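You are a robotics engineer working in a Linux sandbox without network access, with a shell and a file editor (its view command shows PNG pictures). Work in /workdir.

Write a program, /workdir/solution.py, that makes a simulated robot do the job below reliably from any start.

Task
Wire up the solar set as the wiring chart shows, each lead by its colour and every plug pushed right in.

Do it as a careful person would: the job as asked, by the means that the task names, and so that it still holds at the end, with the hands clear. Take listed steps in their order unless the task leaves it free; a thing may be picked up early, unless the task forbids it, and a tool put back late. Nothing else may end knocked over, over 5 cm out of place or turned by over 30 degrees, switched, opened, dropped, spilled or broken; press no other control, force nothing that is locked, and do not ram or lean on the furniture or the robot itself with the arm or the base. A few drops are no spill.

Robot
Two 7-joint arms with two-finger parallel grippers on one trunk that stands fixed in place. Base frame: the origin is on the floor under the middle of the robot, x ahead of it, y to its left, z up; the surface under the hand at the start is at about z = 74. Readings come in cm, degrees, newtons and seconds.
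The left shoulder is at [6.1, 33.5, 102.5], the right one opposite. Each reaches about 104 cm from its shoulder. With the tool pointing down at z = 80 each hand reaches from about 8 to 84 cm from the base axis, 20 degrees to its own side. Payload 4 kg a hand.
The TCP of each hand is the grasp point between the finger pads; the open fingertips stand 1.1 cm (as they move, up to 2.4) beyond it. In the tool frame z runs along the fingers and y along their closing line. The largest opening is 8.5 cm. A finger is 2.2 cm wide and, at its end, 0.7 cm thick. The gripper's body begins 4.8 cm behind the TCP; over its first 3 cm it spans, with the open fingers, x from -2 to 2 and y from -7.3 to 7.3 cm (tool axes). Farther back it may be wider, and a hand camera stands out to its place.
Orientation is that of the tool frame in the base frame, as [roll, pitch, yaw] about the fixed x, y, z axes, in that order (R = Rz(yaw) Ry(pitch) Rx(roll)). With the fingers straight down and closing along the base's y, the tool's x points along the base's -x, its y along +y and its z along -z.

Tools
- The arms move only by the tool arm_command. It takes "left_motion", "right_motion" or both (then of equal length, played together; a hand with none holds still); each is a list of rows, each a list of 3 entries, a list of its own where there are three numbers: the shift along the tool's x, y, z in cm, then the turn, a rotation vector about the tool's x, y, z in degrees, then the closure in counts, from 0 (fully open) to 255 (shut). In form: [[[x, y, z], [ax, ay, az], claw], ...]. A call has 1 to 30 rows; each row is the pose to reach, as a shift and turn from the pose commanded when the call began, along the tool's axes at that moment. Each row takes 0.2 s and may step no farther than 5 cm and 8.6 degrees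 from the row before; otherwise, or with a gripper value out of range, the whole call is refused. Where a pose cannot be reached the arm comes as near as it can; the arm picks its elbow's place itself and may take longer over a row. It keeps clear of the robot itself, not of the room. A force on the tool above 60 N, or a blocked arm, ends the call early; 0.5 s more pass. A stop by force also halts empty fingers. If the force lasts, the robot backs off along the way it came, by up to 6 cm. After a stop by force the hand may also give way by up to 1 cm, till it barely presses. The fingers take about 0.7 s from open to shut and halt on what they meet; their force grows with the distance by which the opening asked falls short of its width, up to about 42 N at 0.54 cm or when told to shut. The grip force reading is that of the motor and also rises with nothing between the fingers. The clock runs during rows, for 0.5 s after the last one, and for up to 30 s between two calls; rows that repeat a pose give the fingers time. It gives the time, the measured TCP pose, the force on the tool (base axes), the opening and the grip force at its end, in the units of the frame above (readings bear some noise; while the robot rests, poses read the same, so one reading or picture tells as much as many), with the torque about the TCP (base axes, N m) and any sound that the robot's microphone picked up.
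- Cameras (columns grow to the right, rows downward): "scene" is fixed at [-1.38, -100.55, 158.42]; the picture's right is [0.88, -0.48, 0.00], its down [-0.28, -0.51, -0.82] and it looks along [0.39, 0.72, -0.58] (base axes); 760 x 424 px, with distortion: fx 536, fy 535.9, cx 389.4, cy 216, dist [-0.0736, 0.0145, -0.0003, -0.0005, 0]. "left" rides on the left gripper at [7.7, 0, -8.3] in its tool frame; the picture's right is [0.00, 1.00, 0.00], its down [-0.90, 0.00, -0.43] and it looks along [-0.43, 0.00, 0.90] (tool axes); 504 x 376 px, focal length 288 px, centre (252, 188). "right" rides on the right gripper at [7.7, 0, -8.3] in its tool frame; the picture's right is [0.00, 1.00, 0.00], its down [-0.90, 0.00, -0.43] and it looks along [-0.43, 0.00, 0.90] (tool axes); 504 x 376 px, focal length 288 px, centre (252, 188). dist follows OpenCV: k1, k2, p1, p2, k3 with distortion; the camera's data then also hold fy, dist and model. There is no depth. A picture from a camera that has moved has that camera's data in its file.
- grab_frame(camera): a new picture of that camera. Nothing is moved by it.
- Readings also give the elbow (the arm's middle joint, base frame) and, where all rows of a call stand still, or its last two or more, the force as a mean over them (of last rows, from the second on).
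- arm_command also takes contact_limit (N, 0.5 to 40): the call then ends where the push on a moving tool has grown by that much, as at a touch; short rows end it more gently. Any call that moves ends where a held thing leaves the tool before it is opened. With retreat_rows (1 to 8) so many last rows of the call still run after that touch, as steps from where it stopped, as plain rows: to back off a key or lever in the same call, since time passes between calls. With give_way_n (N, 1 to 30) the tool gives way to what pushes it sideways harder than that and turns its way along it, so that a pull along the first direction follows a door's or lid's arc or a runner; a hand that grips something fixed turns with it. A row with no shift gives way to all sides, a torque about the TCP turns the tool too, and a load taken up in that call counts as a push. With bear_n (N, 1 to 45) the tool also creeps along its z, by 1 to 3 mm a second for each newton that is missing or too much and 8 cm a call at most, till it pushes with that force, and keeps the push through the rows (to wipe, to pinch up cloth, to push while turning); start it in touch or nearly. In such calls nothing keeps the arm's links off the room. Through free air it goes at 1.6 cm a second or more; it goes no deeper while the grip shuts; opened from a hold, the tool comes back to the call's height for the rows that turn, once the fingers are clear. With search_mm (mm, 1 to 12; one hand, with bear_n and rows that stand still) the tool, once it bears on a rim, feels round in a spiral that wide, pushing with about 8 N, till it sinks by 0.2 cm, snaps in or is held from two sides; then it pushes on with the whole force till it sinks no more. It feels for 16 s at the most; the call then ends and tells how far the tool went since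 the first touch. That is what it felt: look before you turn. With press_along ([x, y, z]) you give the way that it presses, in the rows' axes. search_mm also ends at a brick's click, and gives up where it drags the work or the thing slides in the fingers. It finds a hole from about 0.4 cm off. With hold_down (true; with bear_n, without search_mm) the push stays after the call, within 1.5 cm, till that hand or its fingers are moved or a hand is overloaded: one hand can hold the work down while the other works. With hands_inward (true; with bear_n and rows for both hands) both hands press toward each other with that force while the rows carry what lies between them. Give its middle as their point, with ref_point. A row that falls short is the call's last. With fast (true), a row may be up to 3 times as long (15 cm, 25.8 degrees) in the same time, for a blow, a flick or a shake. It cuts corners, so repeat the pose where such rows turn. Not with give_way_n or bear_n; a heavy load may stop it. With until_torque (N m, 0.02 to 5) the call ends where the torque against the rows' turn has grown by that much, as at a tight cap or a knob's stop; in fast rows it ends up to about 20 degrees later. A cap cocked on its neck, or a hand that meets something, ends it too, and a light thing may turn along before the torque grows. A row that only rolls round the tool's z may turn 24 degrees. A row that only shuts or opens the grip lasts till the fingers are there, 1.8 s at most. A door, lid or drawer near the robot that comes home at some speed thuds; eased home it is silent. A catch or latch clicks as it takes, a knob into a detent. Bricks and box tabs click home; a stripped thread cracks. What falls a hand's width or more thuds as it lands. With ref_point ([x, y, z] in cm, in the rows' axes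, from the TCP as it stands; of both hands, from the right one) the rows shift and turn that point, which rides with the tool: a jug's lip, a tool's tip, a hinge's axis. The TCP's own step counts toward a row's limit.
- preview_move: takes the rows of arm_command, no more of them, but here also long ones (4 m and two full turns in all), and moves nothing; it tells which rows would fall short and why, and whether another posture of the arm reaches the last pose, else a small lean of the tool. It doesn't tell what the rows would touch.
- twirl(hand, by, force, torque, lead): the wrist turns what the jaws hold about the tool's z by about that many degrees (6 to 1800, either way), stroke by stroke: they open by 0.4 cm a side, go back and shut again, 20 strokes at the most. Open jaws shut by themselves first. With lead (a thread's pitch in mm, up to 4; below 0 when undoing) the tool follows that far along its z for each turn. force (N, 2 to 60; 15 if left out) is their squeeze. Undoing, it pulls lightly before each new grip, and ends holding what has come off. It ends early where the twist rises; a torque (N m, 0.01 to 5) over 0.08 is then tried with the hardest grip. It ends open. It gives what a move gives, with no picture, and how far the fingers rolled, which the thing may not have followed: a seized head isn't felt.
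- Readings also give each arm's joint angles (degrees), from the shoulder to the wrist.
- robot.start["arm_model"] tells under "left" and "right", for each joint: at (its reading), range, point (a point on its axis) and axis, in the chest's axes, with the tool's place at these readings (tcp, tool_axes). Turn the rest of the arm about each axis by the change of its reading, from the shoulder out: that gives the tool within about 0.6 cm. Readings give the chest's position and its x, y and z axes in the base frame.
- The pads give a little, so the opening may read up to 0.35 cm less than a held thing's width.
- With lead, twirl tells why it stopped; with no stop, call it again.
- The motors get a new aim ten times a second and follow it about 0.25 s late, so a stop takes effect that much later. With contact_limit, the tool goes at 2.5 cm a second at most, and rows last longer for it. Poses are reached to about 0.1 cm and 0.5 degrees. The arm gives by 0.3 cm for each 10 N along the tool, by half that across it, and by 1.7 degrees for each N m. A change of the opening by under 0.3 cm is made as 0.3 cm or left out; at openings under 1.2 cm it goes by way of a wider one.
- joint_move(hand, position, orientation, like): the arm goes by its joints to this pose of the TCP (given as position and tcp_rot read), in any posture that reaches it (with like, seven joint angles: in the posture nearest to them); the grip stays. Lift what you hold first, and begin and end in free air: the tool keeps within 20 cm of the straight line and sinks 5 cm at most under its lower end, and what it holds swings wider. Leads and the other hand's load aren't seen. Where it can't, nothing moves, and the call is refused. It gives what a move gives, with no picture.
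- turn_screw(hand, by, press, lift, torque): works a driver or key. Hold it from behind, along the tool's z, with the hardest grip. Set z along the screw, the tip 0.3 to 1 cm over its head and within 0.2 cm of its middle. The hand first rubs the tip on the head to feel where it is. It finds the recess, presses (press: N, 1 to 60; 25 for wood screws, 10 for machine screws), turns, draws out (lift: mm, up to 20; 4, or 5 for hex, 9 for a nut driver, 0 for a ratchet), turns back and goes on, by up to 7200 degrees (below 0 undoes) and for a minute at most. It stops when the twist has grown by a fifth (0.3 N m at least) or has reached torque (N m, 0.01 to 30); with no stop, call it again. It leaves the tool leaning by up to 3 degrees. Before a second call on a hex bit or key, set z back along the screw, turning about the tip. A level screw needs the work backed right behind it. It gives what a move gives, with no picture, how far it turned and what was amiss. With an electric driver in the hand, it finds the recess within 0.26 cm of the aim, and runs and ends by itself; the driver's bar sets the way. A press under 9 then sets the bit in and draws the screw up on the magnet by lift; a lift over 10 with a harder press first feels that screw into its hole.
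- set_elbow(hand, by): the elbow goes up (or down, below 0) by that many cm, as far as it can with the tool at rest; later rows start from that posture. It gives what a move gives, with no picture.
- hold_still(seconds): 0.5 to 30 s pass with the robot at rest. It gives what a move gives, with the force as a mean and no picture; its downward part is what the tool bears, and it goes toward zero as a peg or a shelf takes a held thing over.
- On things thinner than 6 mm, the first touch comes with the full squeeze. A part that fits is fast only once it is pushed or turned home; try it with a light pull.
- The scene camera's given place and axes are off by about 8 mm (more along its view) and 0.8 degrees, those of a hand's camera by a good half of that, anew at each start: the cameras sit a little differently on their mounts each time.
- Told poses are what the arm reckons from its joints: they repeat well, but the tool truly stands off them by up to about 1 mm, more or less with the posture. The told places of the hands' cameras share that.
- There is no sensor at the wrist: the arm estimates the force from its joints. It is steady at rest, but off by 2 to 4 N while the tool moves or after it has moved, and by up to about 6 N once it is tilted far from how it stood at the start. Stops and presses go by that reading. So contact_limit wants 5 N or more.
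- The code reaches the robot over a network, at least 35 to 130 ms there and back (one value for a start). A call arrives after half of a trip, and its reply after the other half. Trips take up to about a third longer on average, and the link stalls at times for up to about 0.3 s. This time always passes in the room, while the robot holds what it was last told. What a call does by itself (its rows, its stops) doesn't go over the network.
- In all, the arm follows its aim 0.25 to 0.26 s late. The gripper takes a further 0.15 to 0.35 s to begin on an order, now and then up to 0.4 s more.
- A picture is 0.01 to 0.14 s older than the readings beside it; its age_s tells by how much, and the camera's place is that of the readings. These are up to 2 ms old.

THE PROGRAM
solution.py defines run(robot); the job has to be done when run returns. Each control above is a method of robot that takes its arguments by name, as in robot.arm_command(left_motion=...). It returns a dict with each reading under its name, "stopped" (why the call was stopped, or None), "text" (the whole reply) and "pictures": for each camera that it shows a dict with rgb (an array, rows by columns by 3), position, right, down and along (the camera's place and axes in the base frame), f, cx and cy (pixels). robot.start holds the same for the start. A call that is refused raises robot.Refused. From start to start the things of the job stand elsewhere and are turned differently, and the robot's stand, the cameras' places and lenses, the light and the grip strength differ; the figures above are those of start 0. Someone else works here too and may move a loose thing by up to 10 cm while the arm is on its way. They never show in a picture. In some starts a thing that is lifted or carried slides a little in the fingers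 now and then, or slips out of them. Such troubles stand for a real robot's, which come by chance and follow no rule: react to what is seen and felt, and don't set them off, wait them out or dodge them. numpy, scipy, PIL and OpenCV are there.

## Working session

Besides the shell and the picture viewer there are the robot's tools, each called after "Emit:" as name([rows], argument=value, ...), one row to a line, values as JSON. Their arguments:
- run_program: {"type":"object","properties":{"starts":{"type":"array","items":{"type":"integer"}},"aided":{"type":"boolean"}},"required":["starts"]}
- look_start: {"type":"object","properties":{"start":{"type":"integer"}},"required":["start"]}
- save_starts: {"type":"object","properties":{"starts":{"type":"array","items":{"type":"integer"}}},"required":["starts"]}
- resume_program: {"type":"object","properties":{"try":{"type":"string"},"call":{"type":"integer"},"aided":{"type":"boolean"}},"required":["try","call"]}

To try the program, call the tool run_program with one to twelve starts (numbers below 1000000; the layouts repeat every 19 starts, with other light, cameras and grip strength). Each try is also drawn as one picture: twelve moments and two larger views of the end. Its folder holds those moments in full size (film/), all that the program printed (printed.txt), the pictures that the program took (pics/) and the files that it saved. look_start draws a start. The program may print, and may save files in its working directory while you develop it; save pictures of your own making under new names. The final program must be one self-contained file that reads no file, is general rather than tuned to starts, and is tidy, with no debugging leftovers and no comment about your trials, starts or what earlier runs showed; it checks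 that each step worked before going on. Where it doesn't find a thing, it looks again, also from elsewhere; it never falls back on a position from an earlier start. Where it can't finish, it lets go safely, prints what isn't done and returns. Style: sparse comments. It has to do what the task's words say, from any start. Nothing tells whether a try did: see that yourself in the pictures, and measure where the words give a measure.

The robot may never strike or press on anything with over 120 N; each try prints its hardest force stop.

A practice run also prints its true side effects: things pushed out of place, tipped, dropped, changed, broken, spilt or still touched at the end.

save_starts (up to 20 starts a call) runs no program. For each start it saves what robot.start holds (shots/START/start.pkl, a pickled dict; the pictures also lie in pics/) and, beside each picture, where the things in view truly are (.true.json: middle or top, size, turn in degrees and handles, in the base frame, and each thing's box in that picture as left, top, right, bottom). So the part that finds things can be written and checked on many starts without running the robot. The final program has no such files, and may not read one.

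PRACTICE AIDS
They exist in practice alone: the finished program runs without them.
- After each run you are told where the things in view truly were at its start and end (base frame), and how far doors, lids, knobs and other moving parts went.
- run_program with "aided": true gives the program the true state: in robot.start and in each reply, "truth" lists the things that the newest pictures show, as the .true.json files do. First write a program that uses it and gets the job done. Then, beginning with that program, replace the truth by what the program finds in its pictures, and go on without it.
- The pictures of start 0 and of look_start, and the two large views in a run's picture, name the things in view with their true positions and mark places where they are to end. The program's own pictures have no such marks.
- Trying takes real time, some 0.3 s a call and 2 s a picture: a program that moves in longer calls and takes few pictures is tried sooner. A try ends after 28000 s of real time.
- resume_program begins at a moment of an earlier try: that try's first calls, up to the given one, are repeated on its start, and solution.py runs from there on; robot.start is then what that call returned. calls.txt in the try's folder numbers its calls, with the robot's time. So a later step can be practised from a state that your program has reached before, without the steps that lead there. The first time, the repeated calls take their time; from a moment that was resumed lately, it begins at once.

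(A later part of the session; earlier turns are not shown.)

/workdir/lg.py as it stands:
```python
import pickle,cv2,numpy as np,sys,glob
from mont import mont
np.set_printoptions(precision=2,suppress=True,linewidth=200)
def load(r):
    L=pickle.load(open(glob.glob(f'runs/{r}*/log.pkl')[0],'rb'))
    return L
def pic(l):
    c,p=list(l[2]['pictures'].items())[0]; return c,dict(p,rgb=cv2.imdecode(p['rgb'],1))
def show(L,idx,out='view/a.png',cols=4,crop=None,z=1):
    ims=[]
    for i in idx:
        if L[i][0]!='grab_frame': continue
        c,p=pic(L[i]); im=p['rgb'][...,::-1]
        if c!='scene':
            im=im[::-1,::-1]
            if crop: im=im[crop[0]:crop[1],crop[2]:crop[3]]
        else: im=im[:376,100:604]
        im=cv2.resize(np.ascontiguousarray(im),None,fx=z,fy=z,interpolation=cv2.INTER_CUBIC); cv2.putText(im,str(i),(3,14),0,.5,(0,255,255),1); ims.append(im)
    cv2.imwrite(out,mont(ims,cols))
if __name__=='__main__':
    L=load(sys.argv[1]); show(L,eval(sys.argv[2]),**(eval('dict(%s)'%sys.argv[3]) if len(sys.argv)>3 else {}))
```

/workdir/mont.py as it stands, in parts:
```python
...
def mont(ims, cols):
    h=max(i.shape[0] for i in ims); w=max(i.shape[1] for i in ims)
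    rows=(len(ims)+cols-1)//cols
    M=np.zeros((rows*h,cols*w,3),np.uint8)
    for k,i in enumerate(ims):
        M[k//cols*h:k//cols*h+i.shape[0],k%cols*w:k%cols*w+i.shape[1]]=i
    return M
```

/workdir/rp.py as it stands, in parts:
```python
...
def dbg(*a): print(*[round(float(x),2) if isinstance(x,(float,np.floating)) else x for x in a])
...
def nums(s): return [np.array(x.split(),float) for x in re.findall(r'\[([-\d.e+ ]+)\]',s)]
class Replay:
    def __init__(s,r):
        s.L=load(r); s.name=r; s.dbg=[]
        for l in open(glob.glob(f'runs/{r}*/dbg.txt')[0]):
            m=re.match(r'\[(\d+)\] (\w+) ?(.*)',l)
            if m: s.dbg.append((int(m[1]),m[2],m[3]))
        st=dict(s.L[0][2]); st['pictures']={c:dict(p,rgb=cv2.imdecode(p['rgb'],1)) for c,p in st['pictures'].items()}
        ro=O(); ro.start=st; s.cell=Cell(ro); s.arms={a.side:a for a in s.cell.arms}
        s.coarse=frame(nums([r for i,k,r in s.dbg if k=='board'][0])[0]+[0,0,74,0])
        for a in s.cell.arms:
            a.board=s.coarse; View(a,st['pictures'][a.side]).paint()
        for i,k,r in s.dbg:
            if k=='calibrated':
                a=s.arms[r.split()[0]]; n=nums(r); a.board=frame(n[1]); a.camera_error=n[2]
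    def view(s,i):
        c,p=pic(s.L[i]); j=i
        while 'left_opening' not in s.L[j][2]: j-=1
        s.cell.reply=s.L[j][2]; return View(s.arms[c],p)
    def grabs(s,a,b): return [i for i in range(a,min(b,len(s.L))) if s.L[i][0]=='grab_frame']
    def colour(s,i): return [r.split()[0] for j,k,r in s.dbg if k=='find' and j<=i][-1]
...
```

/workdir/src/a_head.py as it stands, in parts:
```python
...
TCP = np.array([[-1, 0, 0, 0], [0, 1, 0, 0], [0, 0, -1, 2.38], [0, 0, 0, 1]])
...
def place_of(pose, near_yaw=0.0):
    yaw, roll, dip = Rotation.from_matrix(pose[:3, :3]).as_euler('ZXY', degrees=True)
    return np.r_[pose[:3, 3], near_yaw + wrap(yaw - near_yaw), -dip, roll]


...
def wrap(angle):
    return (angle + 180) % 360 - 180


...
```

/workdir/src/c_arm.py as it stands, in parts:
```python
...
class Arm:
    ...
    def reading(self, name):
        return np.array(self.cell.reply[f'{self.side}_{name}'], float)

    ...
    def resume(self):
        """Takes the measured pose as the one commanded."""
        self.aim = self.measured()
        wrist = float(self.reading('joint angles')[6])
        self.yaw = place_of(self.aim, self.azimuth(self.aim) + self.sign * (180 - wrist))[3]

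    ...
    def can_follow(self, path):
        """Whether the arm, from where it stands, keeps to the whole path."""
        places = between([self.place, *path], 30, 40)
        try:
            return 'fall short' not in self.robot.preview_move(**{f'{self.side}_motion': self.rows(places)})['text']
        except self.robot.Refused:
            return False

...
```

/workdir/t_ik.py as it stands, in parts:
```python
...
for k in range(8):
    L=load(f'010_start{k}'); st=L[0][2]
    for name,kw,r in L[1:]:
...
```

```bash
cd /workdir && python3 - <<'E'
from rp import *
R=Replay('010_start0')
a=R.arms['left']; print(a.model)
n=0
for i,l in enumerate(R.L):
    if l[0]=='preview_move' and 'fall short' in l[2].get('text',''):
        n+=1
        if n%19==0: print(i,l[2]['text'][:600]); print({k:v for k,v in l[2].items() if k not in('text','pictures')})
import collections
C=collections.Counter()
for k in range(8):
    for l in load(f'010_start{k}'):
        if l[0]=='preview_move':
            t=l[2].get('text',str(l[2])); C[re.sub(r'[-\d.]+','#',t)[:170]]+=1
for t,n in C.most_common(14): print(n,t)
E
```

```text
{'at': [8.12, 18.96, -29.28, 74.92, 9.17, 88.44, 143.61], 'range': [[-175.0, 175.0], [-126.0, 126.0], [-175.0, 175.0], [2.0, 145.0], [-175.0, 175.0], [-117.0, 117.0], [-175.0, 175.0]], 'point': [[6.0, 33.0, -12.84], [6.08, 33.53, 0.0], [12.93, 33.2, 19.9], [19.33, 31.72, 39.9], [35.75, 18.88, 39.42], [44.27, 12.59, 39.13], [44.26, 12.59, 22.39]], 'axis': [[0.0, 0.0, -1.0], [0.1412, 0.99, 0.0], [0.3216, -0.0459, 0.9458], [0.5811, 0.7982, -0.1589], [0.8055, -0.5919, -0.0275], [0.5921, 0.8058, 0.0004], [0.0001, 0.0005, -1.0]], 'slides': [False, False, False, False, False, False, False], 'tcp': [44.26, 12.59, 8.18], 'tool_axes': [[-1.0, -0.0015, -0.0001], [-0.0015,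 1.0, 0.0005], [0.0001, 0.0005, -1.0]]}
200 right hand would fall short: row 5, 6, 7, 8, 9, 10, 11, 12 (row 5: joint 6 at its end (1 is at the shoulder); short by 3.7 cm and 18.0 degrees; another posture of the arm reaches the last pose)
{'stopped': None, 'right hand would fall short': 'row 5, 6, 7, 8, 9, 10, 11, 12 (row 5: joint 6 at its end (1 is at the shoulder); short by 3.7 cm and 18.0 degrees; another posture of the arm reaches the last pose)', 'truth': [{'name': 'yellow lead', 'centre': [53.2, 24.0, 77.4], 'corners': [[58.4, 10.8, 79.0], [58.5, 31.0, 79.1], [46.8, 27.7, 75.8], [56.6, 11.3, 78.8]], 'top_z': 79.1}, {'name': 'yellow plug', 'centre': [60.5, 10.8, 79.0], 'size': [1.2, 1.2, 4.6], 'yaw': -85.0, 'tilt': 90, 'foot_top_z': [78.4, 79.6]}, {'name': 'yellow plug', 'centre': [60.6, 31.0, 79.0], 'size': [1.2, 1.2, 4.6], 'yaw': 92.0, 'tilt': 89, 'foot_top_z': [78.2, 79.8]}, {'name': 'red lead', 'centre': [42.6, -34.8, 74.7], 'corners': [[47.3, -44.6, 74.6], [41.8, -26.0, 75.6], [38.9, -27.0, 75.9], [43.8, -44.4, 74.7]], 'top_z': 76.0}, {'name': 'red plug', 'centre': [43.7, -46.4, 74.6], 'size': [1.2, 1.2, 4.6], 'yaw': 172.0, 'tilt': 88, 'foot_top_z': [73.8, 75.5]}, {'name': 'red plug', 'centre': [48.8, -46.0, 74.6], 'size': [1.2, 1.2, 4.6], 'yaw': -115.0, 'tilt': 90, 'foot_top_z': [74.0, 75.2]}, {'name': 'black lead', 'centre': [57.6, -46.9, 74.5], 'corners': [[58.6, -55.9, 74.2], [59.5, -36.7, 74.6], [55.1, -35.7, 74.6], [55.5, -56.1, 74.5]], 'top_z': 74.8}, {'name': 'black plug', 'centre': [54.7, -33.7, 74.6], 'size': [1.2, 1.2, 4.6], 'yaw': -171.0, 'tilt': 90, 'foot_top_z': [73.9, 75.3]}, {'name': 'black plug', 'centre': [59.2, -34.6, 74.6], 'size': [1.2, 1.2, 4.6], 'yaw': -172.0, 'tilt': 90, 'foot_top_z': [73.9, 75.3]}, {'name': 'white lead', 'centre': [43.0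, -8.7, 74.2], 'corners': [[47.2, -17.1, 74.2], [41.4, 2.3, 74.6], [37.6, 0.6, 74.6], [44.2, -17.9, 74.2]], 'top_z': 74.6}, {'name': 'white plug', 'centre': [36.7, 2.4, 74.6], 'size': [1.2, 1.2, 4.6], 'yaw': -163.0, 'tilt': 90, 'foot_top_z': [74.0, 75.2]}, {'name': 'white plug', 'centre': [40.5, 4.2, 74.6], 'size': [1.2, 1.2, 4.6], 'yaw': 31.0, 'tilt': 90, 'foot_top_z': [74.0, 75.2]}, {'name': 'blue lead', 'centre': [46.9, 14.6, 74.2], 'corners': [[49.5, 25.2, 74.6], [45.8, 25.4, 74.6], [44.6, 5.8, 74.2], [48.2, 5.7, 74.2]], 'top_z': 74.6}, {'name': 'blue plug', 'centre': [46.0, 27.5, 74.6], 'size': [1.2, 1.2, 4.6], 'yaw': 173.0, 'tilt': 90, 'foot_top_z': [74.0, 75.2]}, {'name': 'blue plug', 'centre': [49.8, 27.2, 74.6], 'size': [1.2, 1.2, 4.6], 'yaw': 167.0, 'tilt': 90, 'foot_top_z': [74.0, 75.2]}, {'name': 'orange lead', 'centre': [49.8, -27.3, 77.1], 'corners': [[58.5, -39.5, 79.0], [58.5, -14.3, 79.0], [43.5, -25.3, 75.4], [51.2, -36.9, 77.3]], 'top_z': 79.0}]}
348 right hand would fall short: row 5, 6, 7, 8, 9 (row 5: joint 6 at its end (1 is at the shoulder); short by 2.0 cm and 19.0 degrees; another posture of the arm reaches the last pose)
{'stopped': None, 'right hand would fall short': 'row 5, 6, 7, 8, 9 (row 5: joint 6 at its end (1 is at the shoulder); short by 2.0 cm and 19.0 degrees; another posture of the arm reaches the last pose)', 'truth': [{'name': 'yellow lead', 'centre': [53.2, 24.1, 77.4], 'corners': [[58.4, 10.8, 79.0], [58.5, 31.0, 79.0], [46.5, 27.6, 75.7], [56.6, 11.3, 78.8]], 'top_z': 79.0}, {'name': 'yellow plug', 'centre': [60.5, 10.8, 79.0], 'size': [1.2, 1.2, 4.6], 'yaw': -83.0, 'tilt': 90, 'foot_top_z': [78.4, 79.6]}, {'name': 'yellow plug', 'centre': [60.6, 31.0, 79.0], 'size': [1.2, 1.2, 4.6], 'yaw': 92.0, 'tilt': 89, 'foot_top_z': [78.2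, 79.8]}, {'name': 'red lead', 'centre': [48.9, 12.7, 76.1], 'corners': [[58.5, 7.0, 79.0], [58.5, 19.5, 78.9], [44.9, 18.3, 75.4], [43.2, 8.3, 74.5]], 'top_z': 79.0}, {'name': 'red plug', 'centre': [60.6, 19.5, 79.0], 'size': [1.2, 1.2, 4.6], 'yaw': 59.0, 'tilt': 91, 'foot_top_z': [78.3, 79.6]}, {'name': 'red plug', 'centre': [60.6, 7.0, 79.0], 'size': [1.2, 1.2, 4.6], 'yaw': -84.0, 'tilt': 90, 'foot_top_z': [78.4, 79.6]}, {'name': 'black lead', 'centre': [44.0, -50.6, 74.3], 'corners': [[54.9, -46.3, 74.6], [54.9, -46.3, 74.6], [35.0, -51.1, 74.2], [35.4, -54.1, 74.2]], 'top_z': 74.7}, {'name': 'black plug', 'centre': [56.8, -45.6, 74.6], 'size': [1.2, 1.2, 4.6], 'yaw': 106.0, 'tilt': 90, 'foot_top_z': [74.0, 75.2]}, {'name': 'black plug', 'centre': [53.7, -45.4, 74.6], 'size': [1.2, 1.2, 4.6], 'yaw': -78.0, 'tilt': 88, 'foot_top_z': [74.0, 75.3]}, {'name': 'white lead', 'centre': [42.7, -8.3, 74.2], 'corners': [[47.8, -16.0, 74.2], [41.4, 3.4, 74.6], [35.4, -0.3, 74.6], [44.9, -17.4, 74.2]], 'top_z': 74.6}, {'name': 'white plug', 'centre': [34.2, 1.4, 74.6], 'size': [1.2, 1.2, 4.6], 'yaw': -152.0, 'tilt': 90, 'foot_top_z': [74.0, 75.2]}, {'name': 'white plug', 'centre': [40.7, 5.3, 74.6], 'size': [1.2, 1.2, 4.6], 'yaw': 28.0, 'tilt': 90, 'foot_top_z': [74.0, 75.2]}, {'name': 'blue lead', 'centre': [46.9, 14.5, 74.2], 'corners': [[49.0, 25.0, 74.6], [45.7, 25.4, 74.6], [44.5, 5.8, 74.2], [48.2, 5.6, 74.2]], 'top_z': 74.6}, {'name': 'blue plug', 'centre': [45.9, 27.5, 74.6], 'size': [1.2, 1.2, 4.6], 'yaw': 60.0, 'tilt': 90, 'foot_top_z': [74.0, 75.2]}, {'name': 'blue plug', 'centre': [49.1, 27.1, 74.6], 'size': [1.2, 1.2, 4.6], 'yaw': 168.0, 'tilt': 90, 'foot_top_z': [74.0, 75.2]}, {'name': 'orange lead', 'centre': [51.0, -25.2, 78.0], 'corners': [[58.4, -39.4, 79.1], [58.5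, -14.3, 79.0], [45.0, -20.4, 78.2], [55.9, -38.3, 79.4]], 'top_z': 80.3}]}
389 right hand would fall short: row 5, 6, 7, 8, 9, 10, 11, 12 (row 5: joint 6 at its end (1 is at the shoulder); short by 1.5 cm and 14.0 degrees; another posture of the arm reaches the last pose)
{'stopped': None, 'right hand would fall short': 'row 5, 6, 7, 8, 9, 10, 11, 12 (row 5: joint 6 at its end (1 is at the shoulder); short by 1.5 cm and 14.0 degrees; another posture of the arm reaches the last pose)', 'truth': [{'name': 'yellow lead', 'centre': [53.2, 24.1, 77.4], 'corners': [[58.4, 10.8, 79.0], [58.5, 31.0, 79.0], [46.5, 27.6, 75.7], [56.6, 11.3, 78.8]], 'top_z': 79.0}, {'name': 'yellow plug', 'centre': [60.5, 10.8, 79.0], 'size': [1.2, 1.2, 4.6], 'yaw': -83.0, 'tilt': 90, 'foot_top_z': [78.4, 79.6]}, {'name': 'yellow plug', 'centre': [60.6, 31.0, 79.0], 'size': [1.2, 1.2, 4.6], 'yaw': 92.0, 'tilt': 89, 'foot_top_z': [78.2, 79.8]}, {'name': 'red lead', 'centre': [48.9, 12.7, 76.1], 'corners': [[58.5, 7.0, 79.0], [58.5, 19.5, 78.9], [44.9, 18.3, 75.4], [43.2, 8.3, 74.5]], 'top_z': 79.0}, {'name': 'red plug', 'centre': [60.6, 19.5, 79.0], 'size': [1.2, 1.2, 4.6], 'yaw': 59.0, 'tilt': 91, 'foot_top_z': [78.3, 79.6]}, {'name': 'red plug', 'centre': [60.6, 7.0, 79.0], 'size': [1.2, 1.2, 4.6], 'yaw': -84.0, 'tilt': 90, 'foot_top_z': [78.4, 79.6]}, {'name': 'black lead', 'centre': [44.0, -50.6, 74.3], 'corners': [[54.9, -46.3, 74.6], [54.9, -46.3, 74.6], [35.0, -51.1, 74.2], [35.4, -54.1, 74.2]], 'top_z': 74.7}, {'name': 'black plug', 'centre': [56.8, -45.6, 74.6], 'size': [1.2, 1.2, 4.6], 'yaw': 106.0, 'tilt': 90, 'foot_top_z': [74.0, 75.2]}, {'name': 'black plug', 'centre': [53.7, -45.4, 74.6], 'size': [1.2, 1.2, 4.6], 'yaw': -78.0, 'tilt': 88, 'foot_top_z': [74.0, 75.3]}, {'name': 'white lead',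 'centre': [42.7, -8.3, 74.2], 'corners': [[47.8, -16.0, 74.2], [41.4, 3.4, 74.6], [35.4, -0.3, 74.6], [44.9, -17.4, 74.2]], 'top_z': 74.6}, {'name': 'white plug', 'centre': [34.2, 1.4, 74.6], 'size': [1.2, 1.2, 4.6], 'yaw': -152.0, 'tilt': 90, 'foot_top_z': [74.0, 75.2]}, {'name': 'white plug', 'centre': [40.7, 5.3, 74.6], 'size': [1.2, 1.2, 4.6], 'yaw': 28.0, 'tilt': 90, 'foot_top_z': [74.0, 75.2]}, {'name': 'blue lead', 'centre': [46.9, 14.5, 74.2], 'corners': [[49.0, 25.0, 74.6], [45.7, 25.4, 74.6], [44.5, 5.8, 74.2], [48.2, 5.6, 74.2]], 'top_z': 74.6}, {'name': 'blue plug', 'centre': [45.9, 27.5, 74.6], 'size': [1.2, 1.2, 4.6], 'yaw': 60.0, 'tilt': 90, 'foot_top_z': [74.0, 75.2]}, {'name': 'blue plug', 'centre': [49.1, 27.1, 74.6], 'size': [1.2, 1.2, 4.6], 'yaw': 168.0, 'tilt': 90, 'foot_top_z': [74.0, 75.2]}, {'name': 'orange lead', 'centre': [51.0, -25.2, 78.0], 'corners': [[58.4, -39.4, 79.1], [58.5, -14.3, 79.0], [45.0, -20.4, 78.2], [55.9, -38.3, 79.4]], 'top_z': 80.3}]}
640 every row is in reach
153 right hand would fall short: row #, #, #, #, #, #, #, # (row #: joint # at its end (# is at the shoulder); short by # cm and # degrees; another posture of the arm reaches
130 right hand would fall short: row #, #, #, #, # (row #: joint #, # at its end (# is at the shoulder); short by # cm and # degrees; another posture of the arm reaches the l
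122 right hand would fall short: row #, #, #, #, #, #, # (row #: joint # at its end (# is at the shoulder); short by # cm and # degrees; another posture of the arm reaches th
89 right hand would fall short: row #, #, #, #, #, # (row #: joint # at its end (# is at the shoulder); short by # cm and # degrees; another posture of the arm reaches the l
69 left hand would fall short: row #, #, #, #, #, #, # (row #: joint # at its end (# is at the shoulder); short by # cm and # degrees; another posture of the arm reaches the
48 right hand would fall short: row #, #, #, #, #, #, #, #, # (row #: joint # at its end (# is at the shoulder); short by # cm and # degrees; another posture of the arm reac
44 right hand would fall short: row #, #, #, # (row #: joint #, # at its end (# is at the shoulder); short by # cm and # degrees; another posture of the arm reaches the last
41 right hand would fall short: row #, #, #, #, #, # (row #: joint #, # at its end (# is at the shoulder); short by # cm and # degrees; another posture of the arm reaches th
32 right hand would fall short: row #, #, #, #, #, #, #, #, #, # (row #: joint # at its end (# is at the shoulder); short by # cm and # degrees; another posture of the arm r
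21 right hand would fall short: row #, # (row #: joint #, # at its end (# is at the shoulder); short by # cm and # degrees; another posture of the arm reaches the last pose)
20 right hand would fall short: row #, #, # (row #: joint #, # at its end (# is at the shoulder); short by # cm and # degrees; another posture of the arm reaches the last po
12 right hand would fall short: row #, #, #, #, #, #, #, #, #, #, # (row #: joint #, # at its end (# is at the shoulder); short by # cm and # degrees; another posture of the
10 right hand would fall short: row # (row #: joint # at its end (# is at the shoulder); short by # cm and # degrees; another posture of the arm reaches the last pose)
```

```bash
cd /workdir && cat > t_prev.py <<'E'
from rp import *
import collections
SW=np.radians(np.arange(-60,61,10))
def joints(a,poses,yaws):
    wrist=poses[:,:3,3]+33.3*poses[:,:3,2]-a.shoulder
    s=np.linalg.norm(wrist,axis=1,keepdims=True); u=wrist/s
    side=np.cross([0,0,1],u); side/=np.linalg.norm(side,axis=1,keepdims=True); up=np.cross(u,side)
    al=(42.1**2-31.4**2+s*s)/(2*s); r=np.sqrt(np.maximum(42.1**2-al**2,0))
    el=(al*u)[:,None]+r[:,None]*(np.cos(SW)[:,None]*up[:,None]+np.sin(SW)[:,None]*side[:,None]*a.sign)
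    f=np.einsum('nki,nij->nkj',wrist[:,None]-el,poses[:,:3,:3]); f/=np.linalg.norm(f,axis=2,keepdims=True)
    j6=np.degrees(np.arccos(-f[...,2]))
    rough=180-a.sign*(yaws-np.degrees(np.arctan2(u[:,1],u[:,0])))
    j7=rough[:,None]+wrap(180+a.sign*np.degrees(np.arctan2(f[...,1],f[...,0]))-rough[:,None])
    return s[:,0],j6,j7
D=[]
for k in (0,1,2,4,5,6,7):
    R=Replay(f'010_start{k}'); last=None
    for i,l in enumerate(R.L):
        if 'left_opening' in l[2]: last=l[2]
        if l[0]!='preview_move' or 'text' not in l[2]: continue
        side=list(l[1])[0].split('_')[0]; a=R.arms[side]; R.cell.reply=last; a.resume()
        if a.reading('joint angles')[5]<0: continue
        poses=[]; yaws=[]; y=a.yaw
        for sh,tu,_ in l[1][side+'_motion']:
            T=np.eye(4); T[:3,:3]=Rotation.from_rotvec(tu,degrees=True).as_matrix(); T[:3,3]=sh
            P=a.aim@TCP@T@np.linalg.inv(TCP); poses.append(P); y=place_of(P,y)[3]; yaws.append(y)
        s,j6,j7=joints(a,np.array(poses),np.array(yaws))
        m=re.search(r'\(row (\d+): ([^(;]*)',l[2]['text']); n=int(m[1]) if m else len(poses)+1
        for r in range(min(n,len(poses))):
            D.append((k,i,side,r+1==n,m[2] if m and r+1==n else '',s[r],j6[r],j7[r]))
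pickle.dump(D,open('prev.pkl','wb'))
print(collections.Counter(d[4] for d in D))
for lim in (20,30,40,50,60):
    sel=np.abs(np.degrees(SW))<lim+.1
    def marg(d): return np.max(np.minimum(117-d[6][sel],175-np.abs(d[7][sel])))
    ok=np.array([marg(d) for d in D if not d[3]]); bad=np.array([marg(d) for d in D if d[3] and 'joint' in d[4]])
    print(lim,'ok margins',np.percentile(ok,[0,.2,1,3,10]),'bad margins',np.percentile(bad,[50,75,90,97,99,100]))
E
python3 t_prev.py
```

```text
Counter({'': 4116, 'joint 6 at its end ': 527, 'joint 4, 6 at its end ': 40, 'joint 4 at its end ': 26, 'joint 1, 7 at its end ': 21, 'joint 3, 6 at its end ': 1, 'the arm is stretched': 1})
20 ok margins [-45.91 -11.26  -2.01   6.84  17.15] bad margins [-17.03  -9.3   -4.43  63.91  64.33  64.4 ]
30 ok margins [-10.91  -8.59   0.03   7.58  17.9 ] bad margins [-17.03  -9.3   -4.43  65.15  65.26  65.27]
40 ok margins [-10.91  -8.59   0.81   7.75  18.18] bad margins [-17.03  -9.3   -4.43  65.15  65.26  65.27]
50 ok margins [-10.91  -8.59   0.81   7.75  18.29] bad margins [-17.03  -9.3   -4.43  65.15  65.26  65.27]
60 ok margins [-10.91  -8.59   0.81   7.75  18.29] bad margins [-17.03  -9.3   -4.43  65.15  65.26  65.27]
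```

```bash
cd /workdir && python3 - <<'E'
import pickle,numpy as np
np.set_printoptions(precision=0,suppress=True,linewidth=200)
D=pickle.load(open('prev.pkl','rb'))
seen=set()
for d in D:
    if d[3] and d[4]!='joint 6 at its end ' and (d[0],d[4],round(d[5])) not in seen:
        seen.add((d[0],d[4],round(d[5]))); print(d[:3],d[4],round(d[5],1),d[6][::3],d[7][::3])
print()
for d in D:
    if not d[3] and np.max(np.minimum(117-d[6],175-np.abs(d[7])))<0 and (d[0],round(d[5])) not in seen:
        seen.add((d[0],round(d[5]))); print(d[:3],round(d[5],1),d[6][::3],d[7][::3])
print(np.percentile([d[5] for d in D if not d[3]],[0,1,5,95,99,100]))
E
```

```text
(1, 9, 'left') joint 4 at its end  78.8 [120. 120. 120. 120. 120.] [82. 82. 82. 82. 82.]
(2, 9, 'left') joint 4 at its end  79.2 [125. 125. 125. 125. 125.] [75. 75. 75. 75. 75.]
(2, 472, 'right') joint 3, 6 at its end  65.8 [99. 89. 86. 90. 99.] [164. 152. 137. 123. 111.]
(2, 487, 'right') joint 1, 7 at its end  48.0 [63. 43. 38. 52. 74.] [195. 173. 134. 102.  88.]
(4, 9, 'left') joint 4 at its end  79.1 [120. 120. 120. 120. 120.] [81. 81. 81. 81. 81.]
(4, 102, 'right') joint 4, 6 at its end  76.9 [121. 121. 121. 121. 121.] [49. 49. 49. 49. 49.]
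(5, 9, 'left') the arm is stretched 75.9 [120. 120. 120. 120. 120.] [84. 84. 84. 84. 84.]
(5, 126, 'right') joint 4 at its end  78.4 [122. 122. 122. 122. 122.] [44. 44. 44. 44. 44.]
(5, 384, 'right') joint 4 at its end  77.3 [113. 113. 113. 113. 113.] [-108. -108. -108. -108. -108.]
(6, 88, 'right') joint 4 at its end  77.3 [121. 121. 121. 121. 121.] [82. 82. 82. 82. 82.]
(6, 104, 'right') joint 4 at its end  74.4 [114. 114. 114. 114. 114.] [80. 80. 80. 80. 80.]
(6, 184, 'right') joint 4, 6 at its end  79.6 [126. 126. 126. 126. 126.] [-79. -79. -79. -79. -79.]
(6, 185, 'right') joint 4, 6 at its end  79.4 [127. 127. 127. 127. 127.] [-78. -78. -78. -78. -78.]

(1, 182, 'right') 73.3 [125. 123. 121. 121. 121.] [-81. -82. -84. -87. -90.]
(1, 192, 'right') 73.7 [126. 126. 126. 126. 126.] [-86. -86. -86. -86. -86.]
(2, 198, 'right') 69.0 [134. 126. 120. 119. 122.] [-15. -25. -38. -51. -64.]
(4, 382, 'right') 72.6 [134. 129. 125. 124. 125.] [-58. -60. -66. -72. -78.]
(4, 434, 'right') 72.5 [133. 128. 124. 123. 124.] [-57. -60. -65. -72. -79.]
(5, 92, 'left') 73.1 [124. 120. 118. 117. 118.] [-84. -85. -88. -91. -95.]
(6, 119, 'right') 73.4 [123. 121. 120. 119. 120.] [-88. -89. -90. -92. -94.]
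(7, 110, 'right') 73.9 [124. 124. 124. 124. 124.] [44. 44. 44. 44. 44.]
(7, 297, 'right') 72.9 [128. 124. 121. 120. 121.] [-73. -75. -79. -84. -89.]
[29. 41. 45. 71. 73. 74.]
```

```bash
cd /workdir && cat > t_hand.py <<'E'
from rp import *
def insertions(R):
    """(colour, grab at standoff, at -6, at -1.7, after release, hold, snapped)"""
    out=[]
    for n,(i,k,r) in enumerate(R.dbg):
        if k=='gripped': hold=nums(r)[0]; g0=i
        if k=='carried' and n+1<len(R.dbg) and R.dbg[n+1][1]=='push':
            G=R.grabs(i,i+40)[:4]; m=n+1
            while m+1<len(R.dbg) and R.dbg[m+1][1]=='push': m+=1
            out.append((R.colour(i),g0+1,*G,hold,'True' in R.dbg[m][2]))
    return out
if __name__=='__main__':
    ims=[]
    for r,sel in (('009_start0',[4,5]),('010_start0',[0,4]),('010_start6',[0]),('010_start5',[5])):
        R=Replay(r); I=insertions(R); print(r,[x[0] for x in I])
        for s in sel:
            if s>=len(I): continue
            for g in I[s][1:6]:
                v=R.view(g); im=np.ascontiguousarray(v.rgb[::-1,::-1,::-1][40:260,152:352]); im=cv2.resize(im,None,fx=1.4,fy=1.4); cv2.putText(im,f'{r[-1]}:{g}',(3,14),0,.5,(0,255,255),1); ims.append(im)
    cv2.imwrite('view/a.png',mont(ims[:20],5))
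E
python3 t_hand.py
```

```text
009_start0 ['yellow', 'yellow']
010_start0 ['yellow', 'yellow', 'orange', 'orange', 'red', 'red', 'green', 'green', 'blue', 'blue']
010_start6 ['white', 'white']
010_start5 ['yellow', 'yellow', 'orange', 'green', 'blue', 'blue']
```

View /workdir/view/a.png

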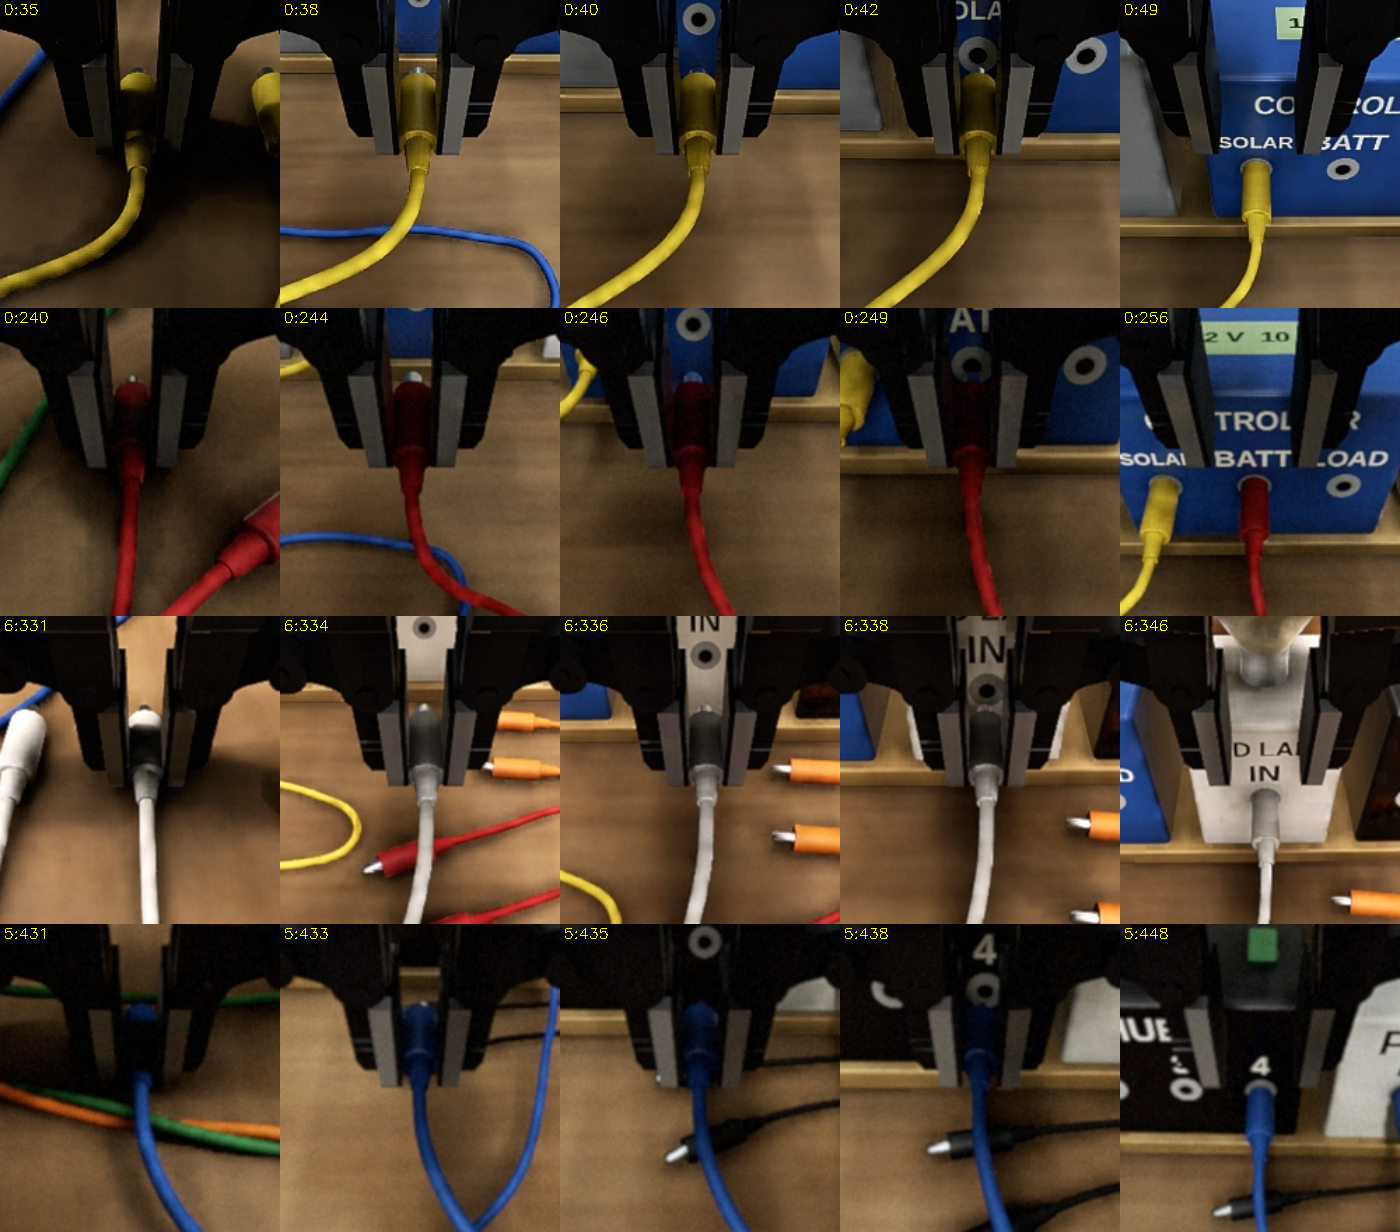

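```bash
cd /workdir && cat > t_push.py <<'E'
import sys,glob,re,numpy as np
for f in sorted(glob.glob(f'runs/{sys.argv[1]}*/dbg.txt'),key=lambda f:int(re.search(r'start(\d+)',f)[1])):
    seq=[];cur=[];g=[]
    for l in open(f):
        if ' gripped ' in l: g.append(float(l.split()[3]))
        if ' push ' in l:
            n=[np.array(x.split(),float) for x in re.findall(r'\[([-\d.e+ ]+)\]',l)]
            cur.append('%.2f/%d%s'%(n[1][0],-n[2][0],'*' if 'True' in l else ''))
        elif cur: seq.append(cur); cur=[]
    print(f.split('/')[1],'grip',np.round(np.median(g),1) if g else '')
    for s in seq[:int(sys.argv[2])]: print('   ',' '.join(s))
E
python3 t_push.py 010 4
```

```text
010_start0 grip 41.8
    -0.54/5 -0.31/10 0.14/16*
    -0.57/6 -0.37/11 -0.02/17 0.19/24*
    -0.49/5 -0.20/9 0.12/18*
    -0.56/4 -0.31/9 0.10/15*
010_start1 grip 35.8
    -0.54/8 -0.38/13 -0.20/23 0.24/24*
    -0.59/6 -0.35/10 0.12/16*
    -0.55/8 -0.20/11 0.24/19*
    -0.59/8 -0.41/12 -0.21/21 0.20/25*
010_start2 grip 33.8
    -0.56/7 -0.42/14 0.14/17*
    -0.94/14 -0.91/15
    -0.65/7 -0.48/13 0.05/16*
    -0.60/8 -0.41/14 -0.27/21 0.19/23*
010_start3 grip 
010_start4 grip 43.7
    -0.52/9 -0.38/15 0.08/17*
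    -0.53/6 -0.34/14 0.09/18*
    -0.54/6 -0.35/13 0.16/16*
    -0.58/7 -0.57/16 -0.57/27 -0.58/29 -0.58/30 -0.59/30
010_start5 grip 42.6
    -0.53/7 -0.32/10 0.11/17 0.32/27*
    -0.53/7 -0.36/14 -0.20/25 -0.19/34 0.01/35 0.14/38*
    -0.65/9 -0.52/15 -0.08/16*
    -0.67/7 -0.53/12 -0.39/21 0.00/21*
010_start6 grip 43.0
    -0.53/6 -0.30/10 0.04/16 0.29/24*
    -0.52/7 -0.31/8 0.25/12*
010_start7 grip 36.8
    -0.62/7 -0.43/11 -0.26/20 0.14/19*
    -0.65/7 -0.53/11 -0.10/15*
    -0.56/6 -0.35/12 0.13/17*
    -0.60/8 -0.40/11 0.12/15*
```

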